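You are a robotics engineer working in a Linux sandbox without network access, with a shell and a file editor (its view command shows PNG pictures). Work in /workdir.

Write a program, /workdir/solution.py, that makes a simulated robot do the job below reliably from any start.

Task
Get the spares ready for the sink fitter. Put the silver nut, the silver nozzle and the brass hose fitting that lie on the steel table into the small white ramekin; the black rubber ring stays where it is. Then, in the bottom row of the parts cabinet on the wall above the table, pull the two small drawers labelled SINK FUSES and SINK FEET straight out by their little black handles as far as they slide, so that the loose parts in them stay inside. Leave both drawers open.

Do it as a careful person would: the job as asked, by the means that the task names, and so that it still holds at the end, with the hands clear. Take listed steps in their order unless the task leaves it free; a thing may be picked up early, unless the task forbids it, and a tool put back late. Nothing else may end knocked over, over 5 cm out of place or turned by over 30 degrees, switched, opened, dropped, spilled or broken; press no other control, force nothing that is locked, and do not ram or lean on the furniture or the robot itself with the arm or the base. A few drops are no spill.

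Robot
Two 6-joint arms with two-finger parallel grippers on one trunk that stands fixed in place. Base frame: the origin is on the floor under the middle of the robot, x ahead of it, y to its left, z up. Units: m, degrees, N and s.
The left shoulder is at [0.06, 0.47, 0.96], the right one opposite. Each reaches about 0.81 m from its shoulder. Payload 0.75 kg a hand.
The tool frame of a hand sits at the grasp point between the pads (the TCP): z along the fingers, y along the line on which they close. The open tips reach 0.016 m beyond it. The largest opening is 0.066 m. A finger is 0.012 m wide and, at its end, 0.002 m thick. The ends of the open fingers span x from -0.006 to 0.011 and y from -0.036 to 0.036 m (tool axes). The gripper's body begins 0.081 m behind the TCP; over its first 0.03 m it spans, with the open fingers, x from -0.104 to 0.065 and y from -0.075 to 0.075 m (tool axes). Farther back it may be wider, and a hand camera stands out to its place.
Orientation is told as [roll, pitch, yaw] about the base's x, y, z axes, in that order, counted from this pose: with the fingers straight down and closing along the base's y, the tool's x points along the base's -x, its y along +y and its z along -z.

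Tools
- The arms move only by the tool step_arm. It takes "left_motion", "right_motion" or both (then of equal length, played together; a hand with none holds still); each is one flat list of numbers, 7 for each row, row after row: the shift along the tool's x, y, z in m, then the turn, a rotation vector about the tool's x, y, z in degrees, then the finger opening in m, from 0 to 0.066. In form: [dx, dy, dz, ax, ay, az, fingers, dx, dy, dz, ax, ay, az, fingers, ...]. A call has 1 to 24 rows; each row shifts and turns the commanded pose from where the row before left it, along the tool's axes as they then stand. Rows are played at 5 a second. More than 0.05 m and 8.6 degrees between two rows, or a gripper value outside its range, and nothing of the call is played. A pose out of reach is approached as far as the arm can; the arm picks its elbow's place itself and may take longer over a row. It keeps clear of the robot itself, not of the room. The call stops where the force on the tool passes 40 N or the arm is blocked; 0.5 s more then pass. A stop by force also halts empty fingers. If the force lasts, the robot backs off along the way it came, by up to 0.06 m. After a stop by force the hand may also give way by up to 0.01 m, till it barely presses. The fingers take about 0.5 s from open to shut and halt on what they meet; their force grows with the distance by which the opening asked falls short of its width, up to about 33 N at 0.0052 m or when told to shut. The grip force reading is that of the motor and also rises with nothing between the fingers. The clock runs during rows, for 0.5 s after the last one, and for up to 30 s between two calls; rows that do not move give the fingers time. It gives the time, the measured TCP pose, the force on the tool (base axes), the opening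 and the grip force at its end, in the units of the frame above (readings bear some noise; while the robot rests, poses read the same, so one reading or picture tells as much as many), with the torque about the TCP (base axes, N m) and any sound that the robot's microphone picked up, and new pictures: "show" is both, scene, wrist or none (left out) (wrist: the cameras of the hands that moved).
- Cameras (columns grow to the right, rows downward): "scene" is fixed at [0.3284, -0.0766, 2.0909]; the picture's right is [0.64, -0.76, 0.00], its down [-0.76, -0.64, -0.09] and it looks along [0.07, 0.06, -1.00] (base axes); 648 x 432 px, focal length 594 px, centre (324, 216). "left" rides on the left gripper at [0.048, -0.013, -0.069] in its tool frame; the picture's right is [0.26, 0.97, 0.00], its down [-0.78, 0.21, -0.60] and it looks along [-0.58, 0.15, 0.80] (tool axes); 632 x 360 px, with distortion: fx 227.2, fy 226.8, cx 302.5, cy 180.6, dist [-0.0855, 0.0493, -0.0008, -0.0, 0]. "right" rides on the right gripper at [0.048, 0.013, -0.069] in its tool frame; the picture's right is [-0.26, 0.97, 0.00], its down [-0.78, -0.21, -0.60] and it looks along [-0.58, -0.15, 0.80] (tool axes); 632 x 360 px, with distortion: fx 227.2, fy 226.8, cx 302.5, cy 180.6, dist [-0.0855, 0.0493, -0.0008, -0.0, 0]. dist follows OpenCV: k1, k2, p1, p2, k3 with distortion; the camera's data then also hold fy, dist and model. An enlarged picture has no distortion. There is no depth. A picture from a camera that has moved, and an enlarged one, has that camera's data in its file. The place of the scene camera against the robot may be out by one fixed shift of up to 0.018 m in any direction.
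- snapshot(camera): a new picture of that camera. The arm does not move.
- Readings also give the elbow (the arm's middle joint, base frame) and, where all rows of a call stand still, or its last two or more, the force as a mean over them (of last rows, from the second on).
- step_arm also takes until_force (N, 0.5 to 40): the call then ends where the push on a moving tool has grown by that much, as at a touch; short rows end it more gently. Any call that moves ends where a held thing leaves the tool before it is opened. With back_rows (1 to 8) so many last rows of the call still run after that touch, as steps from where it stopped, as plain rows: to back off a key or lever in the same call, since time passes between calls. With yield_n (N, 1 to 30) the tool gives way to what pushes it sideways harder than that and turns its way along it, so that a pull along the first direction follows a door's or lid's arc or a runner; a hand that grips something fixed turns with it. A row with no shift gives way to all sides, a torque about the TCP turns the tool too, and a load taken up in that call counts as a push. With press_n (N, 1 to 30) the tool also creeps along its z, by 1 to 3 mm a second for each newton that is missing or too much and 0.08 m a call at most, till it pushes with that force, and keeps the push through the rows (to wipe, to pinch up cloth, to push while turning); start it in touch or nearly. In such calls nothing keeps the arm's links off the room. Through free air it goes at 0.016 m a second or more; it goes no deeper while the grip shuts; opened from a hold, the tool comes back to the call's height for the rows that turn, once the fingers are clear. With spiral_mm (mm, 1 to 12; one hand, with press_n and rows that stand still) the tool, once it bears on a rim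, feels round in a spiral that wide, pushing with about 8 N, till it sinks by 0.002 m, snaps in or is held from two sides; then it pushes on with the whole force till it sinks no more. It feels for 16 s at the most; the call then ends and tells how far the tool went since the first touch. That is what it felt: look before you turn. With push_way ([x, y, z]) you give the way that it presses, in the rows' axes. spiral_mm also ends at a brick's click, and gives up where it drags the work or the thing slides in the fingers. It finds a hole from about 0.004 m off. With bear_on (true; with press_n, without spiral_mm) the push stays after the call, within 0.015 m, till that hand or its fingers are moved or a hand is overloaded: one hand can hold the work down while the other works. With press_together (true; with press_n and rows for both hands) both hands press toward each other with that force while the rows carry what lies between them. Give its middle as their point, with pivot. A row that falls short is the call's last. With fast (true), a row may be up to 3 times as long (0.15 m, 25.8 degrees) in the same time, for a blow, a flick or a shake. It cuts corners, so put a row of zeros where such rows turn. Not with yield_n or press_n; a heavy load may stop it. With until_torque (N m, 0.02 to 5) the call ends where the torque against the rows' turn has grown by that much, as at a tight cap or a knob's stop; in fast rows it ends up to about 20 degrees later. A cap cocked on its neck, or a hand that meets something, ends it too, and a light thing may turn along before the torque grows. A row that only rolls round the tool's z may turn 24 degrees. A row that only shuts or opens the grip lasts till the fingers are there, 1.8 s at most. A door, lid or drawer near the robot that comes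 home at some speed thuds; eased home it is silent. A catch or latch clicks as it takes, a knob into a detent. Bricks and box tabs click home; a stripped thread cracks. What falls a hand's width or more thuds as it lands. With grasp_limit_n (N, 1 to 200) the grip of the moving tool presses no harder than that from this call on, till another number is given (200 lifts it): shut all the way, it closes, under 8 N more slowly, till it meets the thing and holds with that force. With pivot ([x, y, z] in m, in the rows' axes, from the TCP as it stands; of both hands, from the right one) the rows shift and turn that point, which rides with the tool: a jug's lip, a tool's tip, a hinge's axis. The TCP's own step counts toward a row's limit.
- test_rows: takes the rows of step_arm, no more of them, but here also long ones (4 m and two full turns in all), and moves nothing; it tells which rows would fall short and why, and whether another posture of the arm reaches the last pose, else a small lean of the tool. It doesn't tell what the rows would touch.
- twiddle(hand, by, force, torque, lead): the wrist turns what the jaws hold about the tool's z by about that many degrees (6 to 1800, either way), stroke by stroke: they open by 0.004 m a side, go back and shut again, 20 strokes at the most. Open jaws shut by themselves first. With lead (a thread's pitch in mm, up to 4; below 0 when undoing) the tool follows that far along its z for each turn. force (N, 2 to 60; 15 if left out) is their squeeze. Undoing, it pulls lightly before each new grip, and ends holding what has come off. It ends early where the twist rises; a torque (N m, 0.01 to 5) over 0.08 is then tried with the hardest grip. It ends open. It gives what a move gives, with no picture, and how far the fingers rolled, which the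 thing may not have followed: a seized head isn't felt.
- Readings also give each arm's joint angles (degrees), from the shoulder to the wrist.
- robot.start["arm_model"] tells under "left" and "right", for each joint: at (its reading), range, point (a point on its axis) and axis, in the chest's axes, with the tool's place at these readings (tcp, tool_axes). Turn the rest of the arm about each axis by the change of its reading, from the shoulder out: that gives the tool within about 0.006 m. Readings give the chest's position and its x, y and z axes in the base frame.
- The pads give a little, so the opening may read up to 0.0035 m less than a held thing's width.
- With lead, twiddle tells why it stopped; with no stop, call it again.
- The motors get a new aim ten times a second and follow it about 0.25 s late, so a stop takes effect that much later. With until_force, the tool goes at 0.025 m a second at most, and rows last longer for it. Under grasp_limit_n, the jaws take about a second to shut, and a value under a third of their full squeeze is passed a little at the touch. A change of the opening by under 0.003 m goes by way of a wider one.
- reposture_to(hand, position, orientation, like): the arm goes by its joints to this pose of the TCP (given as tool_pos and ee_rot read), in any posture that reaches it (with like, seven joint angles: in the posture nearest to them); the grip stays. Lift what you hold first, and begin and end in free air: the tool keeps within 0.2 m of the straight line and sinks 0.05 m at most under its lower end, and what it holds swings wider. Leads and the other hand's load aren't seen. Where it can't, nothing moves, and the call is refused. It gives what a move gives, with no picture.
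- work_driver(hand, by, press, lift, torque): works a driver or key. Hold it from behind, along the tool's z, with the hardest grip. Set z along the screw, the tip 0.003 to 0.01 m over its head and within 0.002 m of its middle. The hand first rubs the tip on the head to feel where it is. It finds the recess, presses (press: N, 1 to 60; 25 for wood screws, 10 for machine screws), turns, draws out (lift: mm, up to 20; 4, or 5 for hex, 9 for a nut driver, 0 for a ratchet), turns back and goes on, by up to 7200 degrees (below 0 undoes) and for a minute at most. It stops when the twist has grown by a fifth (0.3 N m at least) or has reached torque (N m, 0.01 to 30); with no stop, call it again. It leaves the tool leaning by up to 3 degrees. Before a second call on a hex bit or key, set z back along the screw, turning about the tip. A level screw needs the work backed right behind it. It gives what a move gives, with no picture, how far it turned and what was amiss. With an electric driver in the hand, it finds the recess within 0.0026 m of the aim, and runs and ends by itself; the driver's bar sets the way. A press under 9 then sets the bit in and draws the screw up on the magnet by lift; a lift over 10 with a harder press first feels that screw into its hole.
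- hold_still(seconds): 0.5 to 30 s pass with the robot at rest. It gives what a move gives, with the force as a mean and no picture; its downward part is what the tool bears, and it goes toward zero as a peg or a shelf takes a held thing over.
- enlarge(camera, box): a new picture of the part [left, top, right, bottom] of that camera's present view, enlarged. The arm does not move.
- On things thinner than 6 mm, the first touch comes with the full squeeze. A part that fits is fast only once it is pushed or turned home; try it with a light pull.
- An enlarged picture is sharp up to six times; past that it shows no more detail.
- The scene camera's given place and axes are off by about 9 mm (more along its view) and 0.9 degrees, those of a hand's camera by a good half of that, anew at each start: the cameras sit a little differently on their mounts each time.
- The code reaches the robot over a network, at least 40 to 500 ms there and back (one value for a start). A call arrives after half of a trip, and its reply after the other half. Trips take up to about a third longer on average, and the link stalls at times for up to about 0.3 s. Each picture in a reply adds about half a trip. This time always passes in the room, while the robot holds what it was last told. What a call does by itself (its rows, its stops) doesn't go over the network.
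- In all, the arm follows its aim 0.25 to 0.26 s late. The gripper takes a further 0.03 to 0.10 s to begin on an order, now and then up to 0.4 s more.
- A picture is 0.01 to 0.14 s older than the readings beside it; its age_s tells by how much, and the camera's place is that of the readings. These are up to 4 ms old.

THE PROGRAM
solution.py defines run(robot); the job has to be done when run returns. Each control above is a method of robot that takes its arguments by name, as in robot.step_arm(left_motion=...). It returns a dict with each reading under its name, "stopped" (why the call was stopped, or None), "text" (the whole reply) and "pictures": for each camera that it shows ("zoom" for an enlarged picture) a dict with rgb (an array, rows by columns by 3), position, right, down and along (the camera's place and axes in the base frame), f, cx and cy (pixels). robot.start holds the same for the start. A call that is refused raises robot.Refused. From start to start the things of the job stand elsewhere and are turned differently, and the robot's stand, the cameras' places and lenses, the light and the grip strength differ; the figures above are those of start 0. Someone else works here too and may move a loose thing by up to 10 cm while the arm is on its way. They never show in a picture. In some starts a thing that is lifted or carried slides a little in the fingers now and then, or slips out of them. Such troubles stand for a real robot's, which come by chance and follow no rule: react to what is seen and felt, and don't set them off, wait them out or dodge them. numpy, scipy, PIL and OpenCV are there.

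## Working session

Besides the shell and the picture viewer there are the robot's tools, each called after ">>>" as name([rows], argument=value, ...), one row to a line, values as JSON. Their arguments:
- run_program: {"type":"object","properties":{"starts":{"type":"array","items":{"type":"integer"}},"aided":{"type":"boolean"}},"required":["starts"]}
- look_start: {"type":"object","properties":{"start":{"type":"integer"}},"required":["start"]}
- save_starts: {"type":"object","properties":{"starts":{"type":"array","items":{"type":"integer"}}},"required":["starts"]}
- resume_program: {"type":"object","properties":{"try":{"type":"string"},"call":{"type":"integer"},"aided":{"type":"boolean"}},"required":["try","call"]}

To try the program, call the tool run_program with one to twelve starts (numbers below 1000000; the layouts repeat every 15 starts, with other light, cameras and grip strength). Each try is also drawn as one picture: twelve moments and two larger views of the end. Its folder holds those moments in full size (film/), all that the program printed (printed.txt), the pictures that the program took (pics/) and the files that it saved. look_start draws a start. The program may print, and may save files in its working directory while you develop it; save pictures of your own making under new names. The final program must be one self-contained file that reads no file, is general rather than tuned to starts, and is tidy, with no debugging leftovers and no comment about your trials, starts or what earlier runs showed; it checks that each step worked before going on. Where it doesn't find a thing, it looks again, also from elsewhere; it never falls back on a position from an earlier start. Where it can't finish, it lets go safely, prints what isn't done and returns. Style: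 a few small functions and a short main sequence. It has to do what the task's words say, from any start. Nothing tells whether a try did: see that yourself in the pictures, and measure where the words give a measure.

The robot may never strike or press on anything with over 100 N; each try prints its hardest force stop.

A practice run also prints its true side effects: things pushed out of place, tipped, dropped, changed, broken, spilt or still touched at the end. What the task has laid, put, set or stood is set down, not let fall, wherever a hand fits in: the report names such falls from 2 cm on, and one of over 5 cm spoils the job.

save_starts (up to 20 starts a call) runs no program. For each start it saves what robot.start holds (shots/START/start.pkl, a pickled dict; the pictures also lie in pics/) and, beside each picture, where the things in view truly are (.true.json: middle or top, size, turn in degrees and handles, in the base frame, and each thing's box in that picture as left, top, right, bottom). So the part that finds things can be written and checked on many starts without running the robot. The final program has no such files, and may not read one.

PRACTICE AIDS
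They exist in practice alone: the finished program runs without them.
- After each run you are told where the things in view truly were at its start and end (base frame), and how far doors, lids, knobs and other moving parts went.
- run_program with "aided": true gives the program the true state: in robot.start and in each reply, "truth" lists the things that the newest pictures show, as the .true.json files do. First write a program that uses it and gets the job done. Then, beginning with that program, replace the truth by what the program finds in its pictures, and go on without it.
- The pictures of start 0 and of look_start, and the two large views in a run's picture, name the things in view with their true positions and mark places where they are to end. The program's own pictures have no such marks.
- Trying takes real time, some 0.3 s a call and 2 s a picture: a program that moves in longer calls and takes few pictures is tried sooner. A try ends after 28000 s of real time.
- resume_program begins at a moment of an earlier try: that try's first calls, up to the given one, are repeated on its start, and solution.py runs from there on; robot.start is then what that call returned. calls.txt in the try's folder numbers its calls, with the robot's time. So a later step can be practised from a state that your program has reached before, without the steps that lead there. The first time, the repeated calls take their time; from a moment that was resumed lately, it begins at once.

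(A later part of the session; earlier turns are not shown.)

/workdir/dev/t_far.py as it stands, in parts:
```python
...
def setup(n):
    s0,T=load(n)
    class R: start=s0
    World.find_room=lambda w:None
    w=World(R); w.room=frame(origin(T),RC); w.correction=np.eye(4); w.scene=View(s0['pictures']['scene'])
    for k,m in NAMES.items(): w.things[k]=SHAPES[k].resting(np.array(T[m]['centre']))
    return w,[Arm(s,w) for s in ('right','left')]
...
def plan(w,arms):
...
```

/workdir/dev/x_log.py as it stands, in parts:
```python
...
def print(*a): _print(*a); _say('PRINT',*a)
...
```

```bash
cd /workdir/dev; cat p2_sight.py
```

```text
# ---------------------------------------------------------------- shapes
# A shape gives the points and tangents of the edges that it shows to an eye.

def strokes(lines, step):
    """Points and tangents along polylines."""
    points, tangents = [], []
    for line in map(np.array, lines):
        way = np.r_[0, np.cumsum(length(np.diff(line, axis=0)))]
        at = np.arange(way[-1] % step / 2, way[-1], step)
        points.append(np.stack([np.interp(at, way, axis) for axis in line.T], 1))
        tangents.append(unit(np.diff(line, axis=0))[np.searchsorted(way, at, "right") - 1])
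    return np.concatenate(points), np.concatenate(tangents)


class Turned:
    """A solid given by rings (radius, height in mm), of which the first `hexagons` have six sides."""

    def __init__(self, rings, hexagons=0, ribs=()):
        self.rings, self.hexagons = np.array(rings) / 1000, hexagons
        self.ribs = [np.array(edge) / 1000 @ rot("z", angle) for edge in ribs for angle in np.arange(14) * 360 / 14]
        self.radius, self.height = self.rings.max(0)
        out, up = np.diff([[0, 0], *self.rings, [0, self.height]], axis=0).T
        ridges = np.flatnonzero(out[:-1] * up[1:] >= up[:-1] * out[1:])
        self.loops = [self.ring(k, np.linspace(0, 2 * np.pi, 7 if k < hexagons else 37)) for k in ridges]
        self.hull, self.middle = np.concatenate(self.loops), UP * self.height / 2

    def ring(self, k, angles):
        radius, height = self.rings[k]
        return np.stack([radius * np.cos(angles), radius * np.sin(angles), height + 0 * angles], -1)

    def resting(self, place, turn=np.eye(3), level=TABLE_Z):
        """Its pose when it rests on a level, turned so, with its middle over `place`."""
        return frame([*(place - turn @ self.middle)[:2], level - (self.hull @ turn[2]).min()], turn)

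    def turns(self, way):
        """The turns at which it can rest "upright", "fallen" over or "leaning" on something."""
        fallen = (104, 180) if self.hexagons else (90, 131, 180)
        tilts = {"upright": (0,), "fallen": fallen, "leaning": (0, 20, 40, 60, 80, *fallen)}[way]
        return [rot("ZYZ", [yaw, tilt, roll]) for tilt in tilts for yaw in range(0, 360 if tilt % 180 else 1, 15)
                for roll in ((10, 30, 50) if self.hexagons else (0,))]

    def __call__(self, eye):
        lines = self.loops + self.ribs
        for k, (radius, height) in enumerate(self.rings):
            if k and height - self.rings[k - 1, 1] > 0.003:
                graze = np.arccos(radius / max(length(eye[:2]), radius)) * np.array([-1, 1])
                sides = np.arange(6) * np.pi / 3 if k < self.hexagons else np.arctan2(eye[1], eye[0]) + graze
                lines += list(np.stack([self.ring(k - 1, sides), self.ring(k, sides)], 1))
        points, tangents = strokes(lines, self.radius / 7)
        x, y, z = (points + unit(eye - points) * np.linspace(0.001, 3 * self.radius, 40)[:, None, None]).T
        flat = np.cos(np.arctan2(y, x) % (np.pi / 3) - np.pi / 6) / np.cos(np.pi / 6)
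        out = np.hypot(x, y) * np.where(z < np.r_[0, self.rings[:, 1]][self.hexagons], flat, 1)
        seen = np.all(out > np.interp(z, self.rings[:, 1], self.rings[:, 0], 0, 0) - 0.0003, 1)
        return points[seen], tangents[seen]


SHAPES = {    # the most distinct first, which is the order in which they are looked for
    "ramekin": Turned([(35.5, 0), (38.1, 2), (42, 42), (37.9, 42)]),
    "ring": Turned([(23, 0), (23, 5), (15.5, 5)]),
    "nut": Turned([(13.5, 0), (15, 1.3), (15, 7.4), (13.5, 9), (6.2, 9), (8, 10.5), (8, 15.3), (6.5, 17)],
                  ribs=[[(15, y, 1.3), (15, y, 7.4)] for y in (-1.2, 1.2)]),
    "hose fitting": Turned([(11.5, 0), (13, 1.7), (13, 10), (11.5, 11.7), (4.3, 11.7), (6.4, 13.2),
                            *[(6.4 + (step == 0), z + step) for z in (20.5, 27.7, 34.8) for step in (-0.9, 0, 0.9)],
                            (6.4, 36.5), (4.8, 38)], 4),
    "nozzle": Turned([(9.7, 0), (11, 1.5), (11, 6.3), (9.7, 8.2), (5, 8.2),
                      (7, 9.5), (7, 22.5), (5.5, 24), (2, 24)], 4),
}


def fingertips(width):
    corners = np.array([(11.1, 6.8, 2), (8, 1.5, 16), (8, 0, 16), (-1.8, 0, 16), (-6.5, 1.1, 2)]) / 1000
    outline = strokes([(corners + [0, width / 2, 0]) * [1, side, 1] for side in (-1, 1)], 0.0006)
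    return lambda eye: outline


def drawer_fronts(handles, step, faces=True):
    """The shape of the drawer fronts, or of their handles alone, that have their middles at these places."""
    bend = np.linspace(0, np.pi / 2, 6)
    half = np.r_[[[0.028, FRONT, 0]], 0.0125 * np.c_[np.cos(bend), np.sin(bend) - 1, 0 * bend] + [0.0155, 0, 0]]
    bar = np.r_[half, half[::-1] * [-1, 1, 1]]
    face = np.array([[x * 0.0475, FRONT, 0.014 + z * 0.038] for x, z in [(-1, -1), (1, -1), (1, 1), (-1, 1), (-1, -1)]])

    def shape(eye):
        lines = []
        for place in handles:
            flank = 0.004 * unit(np.cross(np.gradient(bar, axis=0), eye - bar - place))
            lines += [place + bar + flank, place + bar - flank] + [place + face] * faces
        return strokes(lines, step)
    return shape


def handle_place(column, row=0, pulled=0.0):
    return np.array([column * COLUMN, pulled, HANDLE_Z + row * ROW])


def table_and_cabinet(edge_step, handle_step):
    """The shape of the two tops and the cabinet's handles; the finer its step, the more each counts."""
    tops = [[[x, y, z] for x, y in [(right, back), (right, front), (left, front), (left, back)]]
            for ((right, back), (left, front)), z in [(TABLE, TABLE_Z), (CABINET[:, :2] - [0, 0.004], CABINET[1, 2])]]
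    edges = strokes(tops, edge_step)
    handles = drawer_fronts([handle_place(*cell) for cell in np.ndindex(6, 4)], handle_step, faces=False)
    return lambda eye: [np.concatenate(both) for both in zip(edges, handles(eye))]


# ---------------------------------------------------------------- seeing

# The score is the share of an outline that lies on edges; the merit also counts the outline's length.
Fit = namedtuple("Fit", "score merit pose")
NO_FIT = Fit(0, -np.inf, np.eye(4))


class View:
    """A picture free of distortion, its camera's pose and the run of its edges."""

    def __init__(self, picture, correction=np.eye(4)):
        self.rgb, self.f = picture["rgb"], picture["f"]
        self.size = np.array(self.rgb.shape[1::-1])
        self.centre = np.array([picture["cx"], picture["cy"]]) - 0.5
        axes = np.transpose([picture[axis] for axis in ("right", "down", "along")])
        self.pose = correction @ frame(picture["position"], axes)
        self.eye = self.pose[:3, 3]
        self.fields, self.unexplained = {}, np.ones(self.rgb.shape[:2], np.uint8)
        self.backdrop = None    # an earlier view from the same place, whose edges don't count

    def project(self, points):
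        local = (points - self.eye) @ self.pose[:3, :3]
        return self.centre + self.f * local[..., :2] / np.maximum(local[..., 2:], 1e-3)

    def shows(self, points):
        pixels = self.project(points)
        return np.all((pixels >= 0) & (pixels < self.size - 1), -1)

    def colours(self, points):
        """The picture's colours at a two-dimensional array of points."""
        return cv2.remap(self.rgb, self.project(points).astype(np.float32), None, cv2.INTER_LINEAR).astype(float)

    def explain(self, outside, inside=None):
        """Leave the edges within a thing's corners, but for those in its hollow, out of all further fits."""
        for value, points in enumerate([outside] if inside is None else [outside, inside]):
            cv2.fillConvexPoly(self.unexplained, cv2.convexHull(self.project(points).astype(np.int32)), value)
        self.fields = {}

    def edges(self, grain, blur):
        """Per pixel, twice the direction across its edge, as a vector as long as the edge is clear."""
        key = round(2 * max(grain, 1)) / 2, round(blur)
        if key not in self.fields and key[1]:
            self.fields[key] = cv2.GaussianBlur(self.edges(grain, 0), (0, 0), key[1])
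        elif key not in self.fields:
            image = cv2.GaussianBlur(np.log(self.rgb.astype(np.float32) + 20), (0, 0), key[0])
            dy, dx = np.gradient(image * key[0], axis=(0, 1))
            double = ((dx + 1j * dy) ** 2).mean(-1)
            size = np.sqrt(abs(double)) + 1e-9
            usual = cv2.GaussianBlur(size, (0, 0), 6 * key[0]) + 0.004
            double *= np.tanh((size / usual) ** 2 / 2) / size ** 2
            field = np.stack([double.real, double.imag], -1).astype(np.float32)
            old = self.backdrop.edges(grain, 0) if self.backdrop else 0
            self.fields[key] = self.unexplained[..., None] * (field - old)
        return self.fields[key]

    def agreement(self, points, tangents, moves, grain, blur=0.0):
        """How well an outline lies on edges, after each move (a shift and a small turn about its middle)."""
        run = (self.project(points + 1e-4 * tangents) - self.project(points)) @ [1, 1j]
        spans = length(np.cross(tangents, unit(points - self.eye)))
        across = -np.exp(2j * np.angle(run)) * spans / spans.sum()
        weights = np.stack([across.real, across.imag], -1).astype(np.float32).ravel()
        scale = self.f / length(points.mean(0) - self.eye)
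        edges, axes = self.edges(grain * scale, blur * scale), np.eye(3)[:, None]
        effect = np.concatenate([[points - self.eye], axes + 0 * points, np.cross(axes, points - points.mean(0))])
        effect = (effect @ self.pose[:3, :3]).transpose(2, 0, 1).astype(np.float32)
        scores = []
        for some in np.array_split(np.c_[np.ones(len(moves)), moves].astype(np.float32), len(moves) // 1000 + 1):
            x, y, depth = some @ effect
            zoom, (cx, cy) = np.float32(self.f) / np.maximum(depth, 1e-3), self.centre.astype(np.float32)
            found = cv2.remap(edges, x * zoom + cx, y * zoom + cy, cv2.INTER_LINEAR)
            scores.append(found.reshape(len(some), -1) @ weights)
        return np.concatenate(scores)

    def outline(self, shape, pose):
        points, tangents = shape(apply(np.linalg.inv(pose), self.eye))
        return apply(pose, points), tangents @ pose[:3, :3].T

    def leeway(self, point, across, along, tilt=0, yaw=0):
        """Rows of moves: so far across and along the line of sight, so many degrees of tilt and of yaw."""
        ray = unit(point - self.eye)
        side = unit(np.cross(ray, self.pose[:3, 0]))
        moves = np.diag(np.radians([0, 0, 0, tilt, tilt, yaw]))
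        moves[:3, :3] = across * side, across * np.cross(ray, side), along * ray
        return moves

    def fit(self, shape, pose, leeway, grain, blur, tries=2000, rounds=16, toll=0.0):
        """The pose, within the leeway, at which a shape lies best on the edges, less a toll for moving it."""
        random = np.random.default_rng(0)
        points, tangents = self.outline(shape, pose)
        shares = random.uniform(-1, 1, (tries, len(leeway)))
        for width in np.linspace(blur, 0, rounds):
            tolls = toll * (1 - width / blur) * (shares ** 2).sum(1)
            best = shares[np.argsort(tolls - self.agreement(points, tangents, shares @ leeway, grain, width))[:40]]
            a, b, c = best[random.integers(40, size=(3, 400))]
            stray = random.uniform(0, 1, (400, 1)) * (b - c) + 0.02 * width / blur * random.normal(size=a.shape)
            shares = np.r_[best, np.clip(a + stray, -1, 1)]
        move, middle = best[0] @ leeway, points.mean(0)
        pose = frame(middle + move[:3], Rotation.from_rotvec(move[3:]).as_matrix()) @ frame(-middle) @ pose
        points, tangents = self.outline(shape, pose)
        score = self.agreement(points, tangents, np.zeros((1, 6)), grain)[0] / max(self.shows(points).mean(), 0.6)
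        return Fit(score, (score - 0.15) * np.sqrt(len(points)), pose)


def best_of(fits, count=1):
    return sorted(fits, key=lambda fit: -fit.merit)[:count]


def right_colour(view, name, pose):
    """Whether what lies at this pose is brass, black or silver, as the thing of that name is."""
    shape = SHAPES[name]
    body = shape.hull * [0.75, 0.75, 1] if name != "ring" else shape.ring(1, np.arange(40)) * [0.85, 0.85, 1]
    angles = np.arange(60)
    around = apply(pose, shape.middle) + 2 * shape.radius * np.c_[np.cos(angles), np.sin(angles), 0 * angles]
    around = around[view.shows(around)]
    if not len(around):
        return False
    own, table = (np.median(view.colours(points[None])[0], 0) + 10 for points in (apply(pose, body), around))
    red, green, blue = np.log(own / table)
    return green < -0.15 if name == "ring" else (red - blue > 0.27) == (name == "hose fitting")


def lettering(ink):
    """Writing, cropped and brought to a standard size and contrast."""
    rows, columns = np.flatnonzero(ink.max(1) > 0.5), np.flatnonzero(ink.max(0) > 0.5)
    ink = cv2.resize(ink[rows[0]:rows[-1] + 1, columns[0]:columns[-1] + 1], (100, 12), interpolation=cv2.INTER_AREA)
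    ink = cv2.GaussianBlur(ink, (0, 0), 0.8)
    return (ink - ink.mean()) / (ink.std() + 1e-6)


def label_misfit(view, room, handle, text):
    """How unlike the text the label over a handle is, with the letters' widths left free."""
    x, z = np.meshgrid(np.linspace(0.039, -0.039, 260), np.linspace(0.0435, 0.0235, 66))
    grey = view.colours(apply(room, handle + np.stack([x, FRONT + 0 * x, z], -1))).mean(-1)
    dark, light = np.percentile(grey, [3, 80])
    if light < dark + 20:
        return np.inf
    typed = cv2.putText(np.zeros((80, 45 * len(text)), np.uint8), text, (10, 60), cv2.FONT_HERSHEY_SIMPLEX, 2, 255, 7)
    seen, wanted = lettering(np.clip((light - grey) / (light - dark), 0, 1)), lettering(typed / 255)
    total = np.r_[0, np.full(99, np.inf)]
    for cost in ((seen[:, :, None] - wanted[:, None]) ** 2).mean(0):
        total = cost + np.min([total + 0.3, np.r_[np.inf, total[:-1]], np.r_[np.inf, np.inf, total[:-2]] + 0.3], 0)
    return total[-1] / 100


class World:
    """The room and the things on its table, as last seen."""

    def __init__(self, robot):
        self.robot = robot
        self.things = {}    # name: pose, of what stands on the table
        self.stowed = {}    # name: pose from the ramekin's middle, of the parts that are in it
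        self.pulled = {}    # column: how far that drawer of the bottom row is out
        self.backdrop = None    # the scene camera's view of the table without the things
        self.find_room()

    def find_room(self):
        """Fit the table and the cabinet, and correct the scene camera so that they come out level."""
        coarse, fine = table_and_cabinet(0.008, 0.02), table_and_cabinet(0.012, 0.012)
        guesses = [frame([0.6, 0, 0], rot("z", yaw)) @ frame([-0.2, 0, 0]) for yaw in range(0, 181, 5)]
        wide = np.diag([0.25, 0.25, 0.01, 0, 0, 0.05])
        for reply in (self.robot.start, None, None):
            picture = (reply or self.robot.snapshot(camera="scene"))["pictures"]["scene"]
            view = View(picture)
            rough = best_of((view.fit(coarse, pose, wide, 0.002, 0.008, 16000, 8) for pose in guesses), 8)
            fit, = best_of(view.fit(fine, pose, view.leeway(pose[:3, 3] + UP, 0.025, 0.06, 3, 3),
                                    0.001, 0.006, 10000, 30, toll=0.05) for _, _, pose in rough)
            if fit.score > 0.22:
                self.correction = frame(view.eye, levelling(fit.pose)) @ frame(-view.eye)
                self.correction[2, 3] -= (self.correction @ fit.pose)[2, 3]
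                self.room, self.scene = self.correction @ fit.pose, View(picture, self.correction)
                return
        raise Trouble("the table and the cabinet were not found")

    def places(self, step, margin):
        """A grid of places on the table."""
        low, high = TABLE + [[margin], [-margin]]
        lines = [np.linspace(a, b, int((b - a) / step) + 2) for a, b in zip(low, high)]
        return apply(self.room, list(itertools.product(*lines, [TABLE_Z])))

    def middle(self, name):
        return apply(self.things[name], SHAPES[name].middle)

    def table_view(self, zoom=4):
        """The scene camera's view of the table, pieced together from enlargements."""
        view = View(self.robot.snapshot(camera="scene")["pictures"]["scene"], self.correction)
        spots = np.concatenate([self.places(0.02, 0) + height * UP for height in (0, 0.04)])
        pixels, tile = view.project(spots[view.shows(spots)]).astype(int), view.size // zoom
        low = np.maximum(pixels.min(0) - 3, 0)
        corners = np.minimum(low + np.unique((pixels - low) // tile, axis=0) * tile, view.size - tile)
        low, high = corners.min(0), corners.max(0) + tile
        rgb = cv2.resize(view.rgb[low[1]:high[1], low[0]:high[0]], None, fx=zoom, fy=zoom)
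        for corner in corners:
            box = [int(v) for v in (*corner, *corner + tile)]
            piece = self.robot.enlarge(camera="scene", box=box)["pictures"]["zoom"]
            x, y = (corner - low) * zoom
            patch = rgb[y:y + view.size[1], x:x + view.size[0]]
            patch[:] = np.clip(piece["rgb"] * np.median((patch + 1.0) / (piece["rgb"] + 1.0), (0, 1)), 0, 255)
        return View({**piece, "rgb": rgb, "cx": piece["cx"] + x, "cy": piece["cy"] + y}, self.correction)

    def drawers(self):
        """The boxes that the pulled drawers fill."""
        return [np.array([[column * COLUMN - 0.05, FRONT, 1.2], [column * COLUMN + 0.05, FRONT + out, 1.28]])
                for column, out in self.pulled.items()]

    def hidden(self, point, eye):
        """Whether the cabinet or one of its drawers stands between a point and an eye."""
        ray = apply(np.linalg.inv(self.room), np.linspace(point, eye, 60))
        return any(box_gap(ray, box).min() < 0.004 for box in [CABINET, *self.drawers()])

    def in_sight(self, point):
        """Whether the scene camera can see a point."""
        return self.scene.shows(point) and not self.hidden(point, self.scene.eye)

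    def off_table(self, points):
        """How far points lie beyond the table's edge."""
        return box_gap(apply(np.linalg.inv(self.room), points)[..., :2], TABLE)

    def off_centre(self, point):
        """How far a point is from the ramekin's axis."""
        return length((point - self.middle("ramekin"))[:2]) if "ramekin" in self.things else np.inf

    def search(self, view, name, way):
        """The good fits of a thing that rests in this way: leaning in the ramekin, else on the table."""
        shape, rough, good = SHAPES[name], [], []
        least = 0.25 if name == "hose fitting" else 0.33    # its colour tells much
        places, level, reach, tilt = self.places(0.125, 0.06), TABLE_Z, 0.06, 3
        if way == "leaning":
            places, level, reach, tilt = [self.middle("ramekin")], FLOOR_Z, 0.027, 12
        slide, tries = np.c_[reach * self.room[:3, :2].T, np.zeros((2, 3))], int(2.2e6 * reach ** 2)
        for place in places:
            rough += best_of((view.fit(shape, shape.resting(place, turn, level), slide, 0.0005, 0.001, tries, 4)
                              for turn in shape.turns(way)), 24 // len(places))
        for fit in best_of(rough, 16):
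            fit = view.fit(shape, fit.pose, view.leeway(fit.pose[:3, 3], 0.002, 0.01, tilt, 13), 0.0005, 0.0005, 500, 8)
            place = apply(fit.pose, shape.middle)
            possible = name == "ramekin" or not 0.027 < self.off_centre(place) < 0.048
            if fit.score > least and possible and self.in_sight(place) and right_colour(view, name, fit.pose):
                good.append(fit)
        return good

    def survey(self, names=SHAPES):
        """Look for things with the scene camera, for the missing ones last. Gives the fits of those that it sees."""
        view, seen = self.table_view(), {}
        view.backdrop = self.backdrop
        for name in sorted(names, key=self.missing):
            ways = ["upright", "fallen"] + ["leaning"] * ("ramekin" in self.things)
            fits = self.search(view, name, ways.pop(-1 if name in self.stowed else 0))
            if name in PARTS and not any(fit.score > 0.4 for fit in fits):
                fits += [fit for way in ways for fit in self.search(view, name, way)]
            if fits:
                shape, pose, seen[name] = SHAPES[name], best_of(fits)[0].pose, best_of(fits)[0]
                place = apply(pose, shape.middle)
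                self.note(name, pose)
                hollow = apply(pose, shape.loops[-1] * [0.93, 0.93, 1]) if name == "ramekin" else None
                view.explain(place + 1.1 * (apply(pose, shape.hull) - place), hollow)
        if not self.backdrop and all(name in seen for name in ("ramekin", *PARTS)):
            self.backdrop = view
        return seen

    def follow_up(self, name):
        """Take note if the scene camera, past the arms, sees a thing clearly elsewhere than before."""
        before = self.things[name]
        self.survey([name])
        if length((self.things[name] - before)[:3, 3]) < 0.008:
            self.things[name] = before

    def note(self, name, pose):
        """Take note that a thing has come to rest about this pose, in the ramekin or on the table."""
        shape, place = SHAPES[name], apply(pose, SHAPES[name].middle)
        if name in PARTS and self.off_centre(place) < 0.04:
            self.things.pop(name, None)
            self.stowed[name] = frame(-self.middle("ramekin")) @ shape.resting(place, pose[:3, :3], FLOOR_Z)
        else:
            self.things[name] = shape.resting(place, standing(pose))

    def missing(self, name):
        """Whether it is unknown where a part is."""
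        return name in PARTS and name not in self.things and name not in self.stowed

    def left_out(self):
        """The parts that aren't known to be in the ramekin."""
        return [name for name in PARTS if name in self.things or self.missing(name)]

    def tubes(self, skip=()):
        """The things on the table and in the ramekin as upright tubes: middle, inner and outer radius, top."""
        stowed = self.stowed if "ramekin" in self.things else {}
        inside = {name: frame(self.middle("ramekin")) @ pose for name, pose in stowed.items()}
        for name, pose in {**inside, **self.things}.items():
            if name not in skip:
                hull, middle = apply(pose, SHAPES[name].hull), apply(pose, SHAPES[name].middle)
                yield middle, 0.038 if name == "ramekin" else -1, length((hull - middle)[:, :2]).max(), hull[:, 2].max()

    def gaps(self, points, skip=()):
        """Distances from points to the furniture, less a margin, and to the things on the table."""
        local = apply(np.linalg.inv(self.room), points)
        with_handles = [box + [[0, 0, -0.01], [0, 0.03, 0]] for box in self.drawers()]
        gaps = [box_gap(local, box) - 0.012 for box in [*FURNITURE, *with_handles]]
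        gaps += [box_gap(local, np.c_[TABLE, [0, TABLE_Z]]) + 0.004, box_gap(points, PLATE) - 0.01]
        return np.min(gaps + [tube_gap(points, *tube) for tube in self.tubes(skip)], 0)
```

```bash
cd /workdir/dev; cat t_far.py; cat build.sh; cat tr.sh; cat faults.json; cat x_fault.py; cat x_log.py
```

```text
# planning only: the ramekin (or a part) is moved by someone; can the job still be planned?
import sys; sys.path.insert(0,'/workdir/dev')
from vis import *
def setup(n):
    s0,T=load(n)
    class R: start=s0
    World.find_room=lambda w:None
    w=World(R); w.room=frame(origin(T),RC); w.correction=np.eye(4); w.scene=View(s0['pictures']['scene'])
    for k,m in NAMES.items(): w.things[k]=SHAPES[k].resting(np.array(T[m]['centre']))
    return w,[Arm(s,w) for s in ('right','left')]
def cases(thing,dists,step=45,layouts=range(15)):
    for n in layouts:
        for d in dists:
            for a in range(0,360,step):
                w,arms=setup(n); shift=d*np.array([np.cos(np.radians(a+7*n)),np.sin(np.radians(a+7*n)),0])
                w.things[thing]=frame(shift)@w.things[thing]; p=w.middle(thing); r=SHAPES[thing].radius
                if w.off_table(p)>-r-0.005 or any(length((p-w.middle(k))[:2])<r+SHAPES[k].radius+0.01 for k in w.things if k!=thing): continue
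                yield n,a,d,w,arms,min(length((p-SHOULDER[s])[:2]) for s in SHOULDER)
def plan(w,arms):
    out=[]
    for name in PARTS:
        pose=w.things[name]; grips={a:plan_grip(a,name,pose) for a in arms}
        loads={a:(name,np.linalg.inv(grips[a][1])@pose) for a in arms}
        rel={a:plan_release(a,loads[a],0.014) for a in arms}; relay=max(r[0] for r in rel.values())-2
        worths={a:grips[a][0]+max(rel[a][0],relay) for a in arms}; other,arm=sorted(arms,key=worths.get)
        if worths[arm]==-np.inf: out.append(f"{name[:3]}:NONE({'grip' if max(g[0] for g in grips.values())==-np.inf else 'release'})"); continue
        t=arm if rel[arm][0]>relay else other; P=rel[t][1]; t.load=loads[t]
        fall=apply(P@loads[t][1],SHAPES[name].hull)[:,2].min()-FLOOR_Z; bends=np.degrees(t.joints(np.array([P,over_rim(t,P)]))[:,2]); t.load=None
        look=plan_look(t,w.middle('ramekin'))[0]>-np.inf and plan_look(arm,w.middle(name))[0]>-np.inf
        out.append(f"{name[:3]}:{arm.side[0]}{'>'+t.side[0] if t is not arm else ''} g{np.degrees(pitch_of(grips[arm][1])):.0f}/b{np.degrees(arm.joints(grips[arm][1])[2]):.0f} p{np.degrees(pitch_of(P)):.0f} f{fall*1000:.0f} b{bends.min():.0f}{'' if look else ' NOLOOK'}")
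        w.note(name,P@loads[t][1])
    return out
if __name__=='__main__':
    thing=sys.argv[1]; least=float(sys.argv[2]); far=[]
    for n,a,d,w,arms,r in cases(thing,(0.1,),int(sys.argv[3])):
        far.append(r)
        if r>least: print(n,a,f"r{r*1000:.0f} u,n {(1000*apply(np.linalg.inv(w.room),w.middle(thing))[:2]).round()}",'' if w.in_sight(w.middle(thing)) else 'HIDDEN',' | '.join(plan(w,arms)),flush=True)
    print(len(far),np.percentile(far,[50,75,90,95,100]).round(3))
#!/bin/bash
cd /workdir/dev; cat p1_model.py p2_sight.py p3_arm.py p4_job.py "$@" > ../solution.py; python3 -m py_compile ../solution.py && rm -rf ../__pycache__; wc ../solution.py
#!/bin/bash
# tr.sh run from to : compact trace
awk -v a=${2:-0} -v b=${3:-99999} '{n=$0; sub(/^\[ */,"",n); split(n,x," "); if (x[1]+0>=a && x[1]+0<=b) print}' /workdir/runs/$1/trace.txt | sed -E 's/  */ /g; s/\[ /[/g; s/ \]/]/g; s/ merit [0-9.-]*//; s/^\[([0-9]+) [0-9.]+\]/\1/; s/ up 1.00//g; s/([0-9])\.([] ])/\1\2/g' | cut -c1-260
{"4": [["nodrawers", null], ["ramekin", "nut", [-0.02, 0.08]], ["ramekin2", "nozzle", [0.05, 0.05]], ["ramekin2", "hose fitting", [0.02, 0.0]]], "10": [["nodrawers", null], ["ramekin2", "nut", [0.04, -0.05]], ["ramekin", "nozzle", [0.05, -0.06]], ["ramekin", "hose fitting", [-0.015, 0.01]]], "12": [["nodrawers", null], ["ramekin2", "nut", [0.0, 0.03]], ["ramekin", "nozzle", [0.06, 0.07]], ["ramekin2", "hose fitting", [0.06, 0.0]]], "1": [["nodrawers", null]], "3": [["nodrawers", null]], "6": [["nodrawers", null]], "7": [["nodrawers", null]], "9": [["nodrawers", null]]}
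# ================================================================ injected faults, to exercise the recovery code
import json as _json
_RAM=_json.load(open('/workdir/dev/ramekins.json')); _PLAN=[]
def _take(kind,name=None):
    for f in _PLAN:
        if f[0]==kind and f[1]==name: _PLAN.remove(f); _say('## FAULT',f); return f
def _drop(arm):
    arm.order('step_arm',**{arm.side+'_motion':[0,0,0,0,0,0,arm.width+0.014]*3}); _S['held']=None
    _say('   dropped from',_mm(arm.pose[:3,3]))
_oplay=Arm.play; _stage={'now':None}
def _play(arm,poses):
    if arm.load and _stage['now']=='carry' and len(poses)>6:
        f=_take('carry',arm.load[0])
        if f:
            k=max(1,int(len(poses)*f[2])); _oplay(arm,poses[:k]); _drop(arm); return _oplay(arm,poses[k-1:k+1])
    return _oplay(arm,poses)
Arm.play=_play
def _shift(w,name,d): w.things[name]=frame([d[0],d[1],0])@w.things[name]
def _after_pick(r,c,arm,name):
    _stage['now']='carry'
    if _take('lift',name): _drop(arm); arm.play([arm.aim]*2)
    f=_take('slide',name)
    if f: arm.load=name,frame(np.array(f[2]),rot('y',f[3]))@arm.load[1]
    f=_take('ramekin',name)
    if f: _shift(arm.world,'ramekin',f[2])
def _before_pick(arm,name):
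    _stage['now']=None
    f=_take('moved',name)
    if f: _shift(arm.world,name,f[2])
_wrap(_G,'take_hold',_after_pick,_before_pick)
def _after_follow(r,c,w,name):
    f=_take('ramekin2',_S.get('want'))
    if f: _shift(w,'ramekin',f[2])
_wrap(World,'follow_up',_after_follow)
def _after_face(r,c,arm,name,reach):
    _stage['now']=None
    if not r or (name=='ramekin' and not arm.load): return
    f=_take('late',name if name!='ramekin' else 'ramekin '+arm.load[0])
    if f: _shift(arm.world,name,f[2])
_wrap(_G,'spot',_after_face)
def _before_lower(arm,goal):
    if arm.load and _take('rim',arm.load[0]): _drop(arm)
_wrap(Arm,'lower',None,_before_lower)
_run2=run
def run(robot):
    c=[t['centre'][:2] for t in robot.start['truth'] if t['name']=='ramekin'][0]
    layout=min(_RAM,key=lambda k:length(np.subtract(_RAM[k],c)))
    _PLAN.extend(_json.load(open('/workdir/dev/faults.json')).get(layout,[]))
    if _take('nodrawers'): _G['open_drawers']=lambda arm:[]
    _run2(robot)


# ================================================================ development log
import pickle as _pk, time as _time, traceback as _tb
_NAMES={'nut':'wash arm nut','nozzle':'rinse nozzle','hose fitting':'hose tail','ramekin':'ramekin'}
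_LOG=[]; _S={'t':0,'n':0,'truth':{},'reply':None,'view':None}
def _mm(v): return np.round(np.asarray(v)*1000,1)
_OUT=open('trace.txt','w'); _print=print
def _say(*a): _print(f"[{_S['n']:3d} {_S['t']:6.1f}]",*a,flush=True,file=_OUT)
def print(*a): _print(*a); _say('PRINT',*a)
class _Robot:
    def __init__(s,r):
        s.r=r; s.start=r.start; s.Refused=r.Refused; s.note(r.start)
    def note(s,rep):
        _S['t']=rep.get('time',_S['t'])
        for t in rep.get('truth',[]) or []:
            o=_S['truth'].get(t['name']); _S['truth'][t['name']]=t
            if o and 'centre' in t and 'drawer' not in t['name'] and t['name']!=_S.get('held') and length(np.subtract(t['centre'],o['centre']))>0.003:
                _say('   TRUTH MOVED',t['name'],_mm(np.subtract(t['centre'],o['centre'])),'tilt',t.get('tilt'))
    def __getattr__(s,k):
        def f(**kw):
            rep=getattr(s.r,k)(**kw); _S['n']+=1; s.note(rep)
            if k not in('enlarge','snapshot'):
                _S['reply']=rep
                if rep['stopped'] or 'short' in rep['text']: _say('   STOP',rep['stopped'],'|',rep['text'][:300].replace('\n',' / ') if not rep['stopped'] else '')
                for key in rep:
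                    if 'sound' in key and rep[key]: _say('   SOUND',key,rep[key])
            return rep
        return f
def _keep(tag,view,items=(),**kw):
    e=dict(n=_S['n'],tag=tag,jpg=cv2.imencode('.jpg',view.rgb[...,::-1],[1,96])[1],f=view.f,centre=view.centre,pose=view.pose,pts=[view.project(view.outline(sh,p)[0]).astype(np.float16) for sh,p in items],truth=dict(_S['truth']),**kw)
    _LOG.append(e); return len(_LOG)-1
def _wrap(owner,name,after=None,before=None):
    get,put=(owner.get,owner.__setitem__) if isinstance(owner,dict) else (lambda k:getattr(owner,k),lambda k,v:setattr(owner,k,v))
    old=get(name)
    def new(*a,**k):
        c=before(*a,**k) if before else None
        r=old(*a,**k)
        if after: after(r,c,*a,**k)
        return r
    put(name,new)
_G=globals(); _FITS=[]
_wrap(View,'fit',lambda r,c,v,shape,*a,**k:_FITS.append((shape,r)))
def _looked(r,c,*a,**k): _S['view']=r; _S['pose0']=r.pose; _FITS.clear()
_wrap(Arm,'look',_looked); _wrap(World,'table_view',_looked)
def _st(arm):
    r=_S['reply'] or {}
    return f"lead {_mm((arm.aim-arm.reading)[:3,3])} F {r.get(arm.side+'_force')} w {arm.width} bend {np.degrees(inverse(arm.side,arm.reading)[2]):.0f}"
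def _desc(arm,P):
    q=np.degrees(arm.joints(P)); return f"at {_mm(P[:3,3])} pitch {np.degrees(np.arcsin(-P[2,2])):.0f} q {np.round(q)}"
def _seen(kind,fit,arm,name,guess,reach,ok):
    sh=SHAPES[name]
    i=_keep(f"{kind} {name} {fit.score:.2f}{'' if ok else ' NO'}",_S['view'],[(sh,fit.pose)],name=name,guess=guess,fit=fit.pose,hand=arm.pose,q=arm.angles,side=arm.side,width=arm.width,reach=reach,load=arm.load,room=arm.world.room)
    _say(f"  {kind}#{i} {name} r{reach*1000:.0f} score {fit.score:.2f} {'' if ok else 'NONE'} shift {_mm(apply(fit.pose,sh.middle)-apply(guess,sh.middle))} tilt {np.degrees(np.arccos(min(fit.pose[2,2],1))):.1f}")
_wrap(_G,'find',lambda r,c,arm,name,place,reach:_seen('find',r if r.score else best_of([f for _,f in _FITS])[0],arm,name,SHAPES[name].resting(place),reach,r.score))
_wrap(_G,'track',lambda r,c,arm,name,pose,reach,tilt:_seen('load' if tilt>10 else 'track',r,arm,name,pose,reach,1))
def _cal(r,c,arm):
    if c<0.9 and arm.width>0.04:
        i=_keep(f"fingers {_FITS[-1][1].score:.2f}",_S['view'],[(_FITS[-1][0],_FITS[-1][1].pose)])
        _say(f"  calibrate#{i} {arm.side} {_FITS[-1][1].score:.2f} mount {_mm(arm.mount.pose[:3,3])}")
_wrap(Arm,'calibrate',_cal,lambda arm:arm.mount.score)
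def _survey(r,c,w,names=SHAPES):
    i=_keep('survey',_S['view'],[(SHAPES[n],f.pose) for n,f in r.items()],room=w.room,things=dict(w.things))
    def one(n,f):
        p=apply(f.pose,SHAPES[n].middle); t=_S['truth'].get(_NAMES.get(n))
        return f"{n[:4]} {f.score:.2f}"+(' IN' if n in w.stowed and n not in w.things else '')+(f" t{np.degrees(np.arccos(min(1,f.pose[2,2]))):.0f}" if f.pose[2,2]<.97 else '')+(f" e{np.round(_mm(p[:2]-t['centre'][:2]))}" if t else '')
    _say(f"survey#{i} cpu {_time.process_time()-c:.0f}s",'; '.join(one(n,f) for n,f in r.items()),*(['| MISSING',[n for n in names if n not in r]] if len(r)<len(names) else []))
_wrap(World,'survey',_survey,lambda *a:_time.process_time())
_wrap(World,'find_room',lambda r,c,w:_say('room',_mm(w.room[:3,3]),round(np.degrees(np.arctan2(w.room[1,0],w.room[0,0])),1)))
_wrap(Arm,'settle',lambda r,c,arm,goal,*a:_say(f"  settle {r} calls {_S['n']-c} miss {_mm((arm.pose-goal)[:3,3])} deg {degrees_apart(arm.pose,goal):.1f}",_st(arm)),lambda *a:_S['n'])
_wrap(Arm,'travel',lambda r,c,arm,goal,*a:_say(f" travel {arm.side} {_desc(arm,goal)} miss {_mm((arm.pose-goal)[:3,3])}",_st(arm)))
_wrap(Arm,'fingers',lambda r,c,arm,o:_say(f"  fingers {o:.4f} moved {_mm(arm.pose[:3,3]-c)}",_st(arm)),lambda arm,o:arm.pose[:3,3])
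for _n in ('take_hold','put_in_ramekin','pass_on','set_down','scout','pull_drawer','find_drawers'):
    _wrap(_G,_n,None,lambda arm,*a,_n=_n:_say('==',_n,getattr(arm,'side',''),[x for x in a if isinstance(x,(str,int))]))
def _rel(r,c,arm):
    low=apply(r@arm.load[1],SHAPES[arm.load[0]].hull)[:,2].min()-FLOOR_Z
    _say(f"  release plan fall {low*1000:.0f} slot {_mm((apply(r,arm.load[1][:3,3])-arm.world.middle('ramekin'))[:2])} held {_mm(arm.load[1][:3,3])}",_desc(arm,r))
_wrap(_G,'release_pose',_rel)
_wrap(Arm,'lower',lambda r,c,arm,goal:_say(f"  lower miss {_mm((arm.pose-goal)[:3,3])}",_st(arm)))
def _err(arm): return f"offsets {np.degrees(arm.offsets).round(1)} shift {_mm(arm.shift)}"
_wrap(_G,'spot',lambda r,c,arm,*a:_say("  spot",r,_err(arm)))
_wrap(Arm,'pause',lambda r,c,arm:_say(f"  pause moved {_mm((arm.pose-c)[:3,3])}"),lambda arm:arm.pose)
_wrap(_G,'take_hold',lambda r,c,arm,*a:_say("  picked",_err(arm)))
_wrap(Arm,'fingers',None,lambda arm,o:o==0 and _S.update(held=_NAMES.get(_S.get('want'))))
_wrap(_G,'take_hold',None,lambda arm,name:_S.update(want=name,held=None))
def _letgo(arm):
    n,held=arm.load; T=_S['truth']; w=arm.world
    if _NAMES[n] in T and 'ramekin' in w.things and 'ramekin' in T:
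        t=T[_NAMES[n]]; P=arm.pose@held
        _say(f" LETGO {n} believed {_mm((apply(P,SHAPES[n].middle)-w.middle('ramekin'))[:2])} gap {1000*(apply(P,SHAPES[n].hull)[:,2].min()-FLOOR_Z):.0f} tilt {np.degrees(np.arccos(min(1,P[2,2]))):.0f} true {_mm(np.subtract(t['centre'],T['ramekin']['centre'])[:2])} gap {1000*(t['foot_top_z'][0]-FLOOR_Z):.0f} tilt {t.get('tilt')}")
_wrap(_G,'let_go',lambda *a:_S.update(held=None),_letgo)
_wrap(Arm,'detour',lambda r,c,arm,end:abs(r[15]-(r[0]+r[-1])/2).max()>1e-6 and _say(f"  detour via {np.degrees(r[15]-(r[0]+r[-1])/2).round()} least gap {1000*arm.clearance(r,arm.grip).min():.0f}"))
_wrap(Arm,'glide',lambda r,c,arm,goal,*a:arm.grip==0 and not arm.load and _say(f"   pull {r} moved(room) {_mm((arm.pose-c)[:3,3]@arm.world.room[:3,:3])}",_st(arm)),lambda arm,*a:arm.pose)
def _cab(arm,column,reach,tilt,old=sight_cabinet):
    before=arm.pose
    try: return old(arm,column,reach,tilt)
    finally:
        v=_S['view']; sh,f=_FITS[-1]
        i=_keep(f"cab{column} {f.score:.2f}",v,[(sh,f.pose)],room=arm.world.room,fit=f.pose,hand=before,q=arm.angles,side=arm.side,column=column,pulled=dict(arm.world.pulled))
        _say(f"  cabinet#{i} col {column} score {f.score:.2f} moved(room) {_mm((arm.pose-before)[:3,3]@arm.world.room[:3,:3])} deg {degrees_apart(arm.pose,before):.1f}")
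sight_cabinet=_cab
_wrap(_G,'label_misfit',lambda r,c,v,room,h,text:_say(f"  label#{_keep('label',v,room=room,handle=h) if text==LABELS[0] else ''} {text} {r:.2f}"))
def _meas(r,c,arm,column):
    sh,f=max(_FITS,key=lambda p:p[1].merit); i=_keep(f"out {f.score:.2f}",_S['view'],[(sh,f.pose)])
    _say(f"  drawer#{i} col {column} felt {c} seen {(np.linalg.inv(arm.world.room)@f.pose)[1,3]:.4f} score {f.score:.2f}")
_wrap(_G,'see_drawer',_meas,lambda arm,column:arm.world.pulled.get(column))
_wrap(_G,'draw_out',lambda r,c,arm,column:_say(f"  draw_out {r} felt {(arm.pose-c)[:3,3]@arm.world.room[:3,1]:.4f}",_st(arm)),lambda arm,column:arm.pose)
_wrap(_G,'find_corner',lambda r,c,arm,out:_say(f"  corner last phantom {_FITS[-1][1].score:.2f} {_err(arm)}"))
_wrap(Arm,'back_off',lambda r,c,arm:_S['n']>c[0] and _say(f"  back_off {arm.side} {_mm((arm.pose-c[1])[:3,3])}"),lambda arm:(_S['n'],arm.pose))
_run=run
def run(robot):
    np.set_printoptions(suppress=True,linewidth=250)
    try: _run(_Robot(robot))
    finally:
        import resource; _say('cpu',round(_time.process_time()),'MB',resource.getrusage(0).ru_maxrss//1024); _pk.dump(_LOG,open('log.pkl','wb'))
```

```bash
cd /workdir/dev; export OMP_NUM_THREADS=1 OPENBLAS_NUM_THREADS=1; mkdir -p old/v19a; cp p?_*.py old/v19a/; cat > t_norm.py <<'E'
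from t_far import *
for n in range(15):
    w,arms=setup(n); print(n,' | '.join(plan(w,arms)),flush=True)
E
time python3 t_norm.py | tee /tmp/norm_before.txt; cat ed.py; grep -h "fingers 0.0000" ../runs/034_*/trace.txt | sed -E 's/.* w /w /' | tr '\n' ';'
```

```text
0 nut:l g55/b46 p45 f1 b41 | noz:l g55/b78 p55 f12 b36 | hos:l g35/b34 p50 f6 b37
1 nut:l g70/b52 p60 f1 b45 | noz:r g50/b103 p40 f10 b36 | hos:r g45/b80 p45 f7 b38
2 nut:r g50/b103 p40 f4 b35 | noz:r g45/b82 p45 f17 b35 | hos:r g50/b92 p40 f6 b46
3 nut:l g70/b64 p65 f1 b43 | noz:l g65/b50 p75 f1 b34 | hos:l g55/b48 p65 f6 b46
4 nut:l g60/b41 p55 f1 b38 | noz:r g40/b76 p30 f15 b42 | hos:r g35/b42 p40 f7 b36
5 nut:l g40/b73 p30 f13 b40 | noz:l g35/b45 p40 f17 b36 | hos:l g40/b64 p35 f9 b43
6 nut:l g40/b53 p30 f13 b37 | noz:r g50/b55 p35 f15 b33 | hos:l g40/b59 p40 f7 b31
7 nut:l g50/b70 p45 f2 b34 | noz:l g50/b60 p50 f17 b36 | hos:r>l g35/b46 p50 f3 b31
8 nut:r g55/b75 p50 f1 b40 | noz:r g50/b48 p55 f11 b42 | hos:l g40/b67 p40 f6 b32
9 nut:l g45/b48 p40 f7 b36 | noz:l g35/b45 p45 f16 b39 | hos:r>l g40/b60 p45 f4 b32
10 nut:l g70/b52 p65 f1 b39 | noz:l g50/b48 p70 f2 b37 | hos:l g50/b49 p55 f5 b57
11 nut:r g50/b103 p30 f11 b37 | noz:r g40/b67 p40 f17 b33 | hos:r g40/b60 p35 f7 b37
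12 nut:r g55/b103 p50 f1 b38 | noz:l g50/b40 p50 f1 b65 | hos:r g50/b50 p55 f1 b39
13 nut:r g55/b107 p30 f10 b33 | noz:r g40/b67 p35 f17 b35 | hos:r g40/b77 p35 f9 b36
14 nut:r g50/b106 p40 f4 b40 | noz:l g35/b39 p45 f3 b39 | hos:l g50/b63 p55 f3 b31
def sub(f,pairs):
    s=open(f).read()
    for a,b in pairs:
        assert s.count(a)==1,(f,a,s.count(a))
        s=s.replace(a,b)
    open(f,'w').write(s)
def between(f,a,b,new):
    s=open(f).read(); i=s.index(a); j=s.index(b,i+1); open(f,'w').write(s[:i]+new+s[j:])
w 0.0138 bend 49;w 0.0122 bend 102;w 0.0114 bend 78;w 0.014 bend 50;w 0.0124 bend 46;w 0.0114 bend 46;w 0.0142 bend 51;w 0.0124 bend 61;w 0.0145 bend 102;w 0.0126 bend 85;w 0.0113 bend 46;w 0.014 bend 101;w 0.0114 bend 45;w 0.0141 bend 66;w 0.0123 bend 43;w 0.0111 bend 41;w 0.0148 bend 50;w 0.012 bend 71;w 0.0117 bend 41;w 0.0124 bend 70;w 0.014 bend 53;w 0.0125 bend 66;w 0.0116 bend 77;w 0.0142 bend 71;w 0.0124 bend 66;w 0.0113 bend 43;w 0.0113 bend 51;w 0.0145 bend 47;
real	1m5.513s
user	1m4.766s
sys	0m0.350s
```

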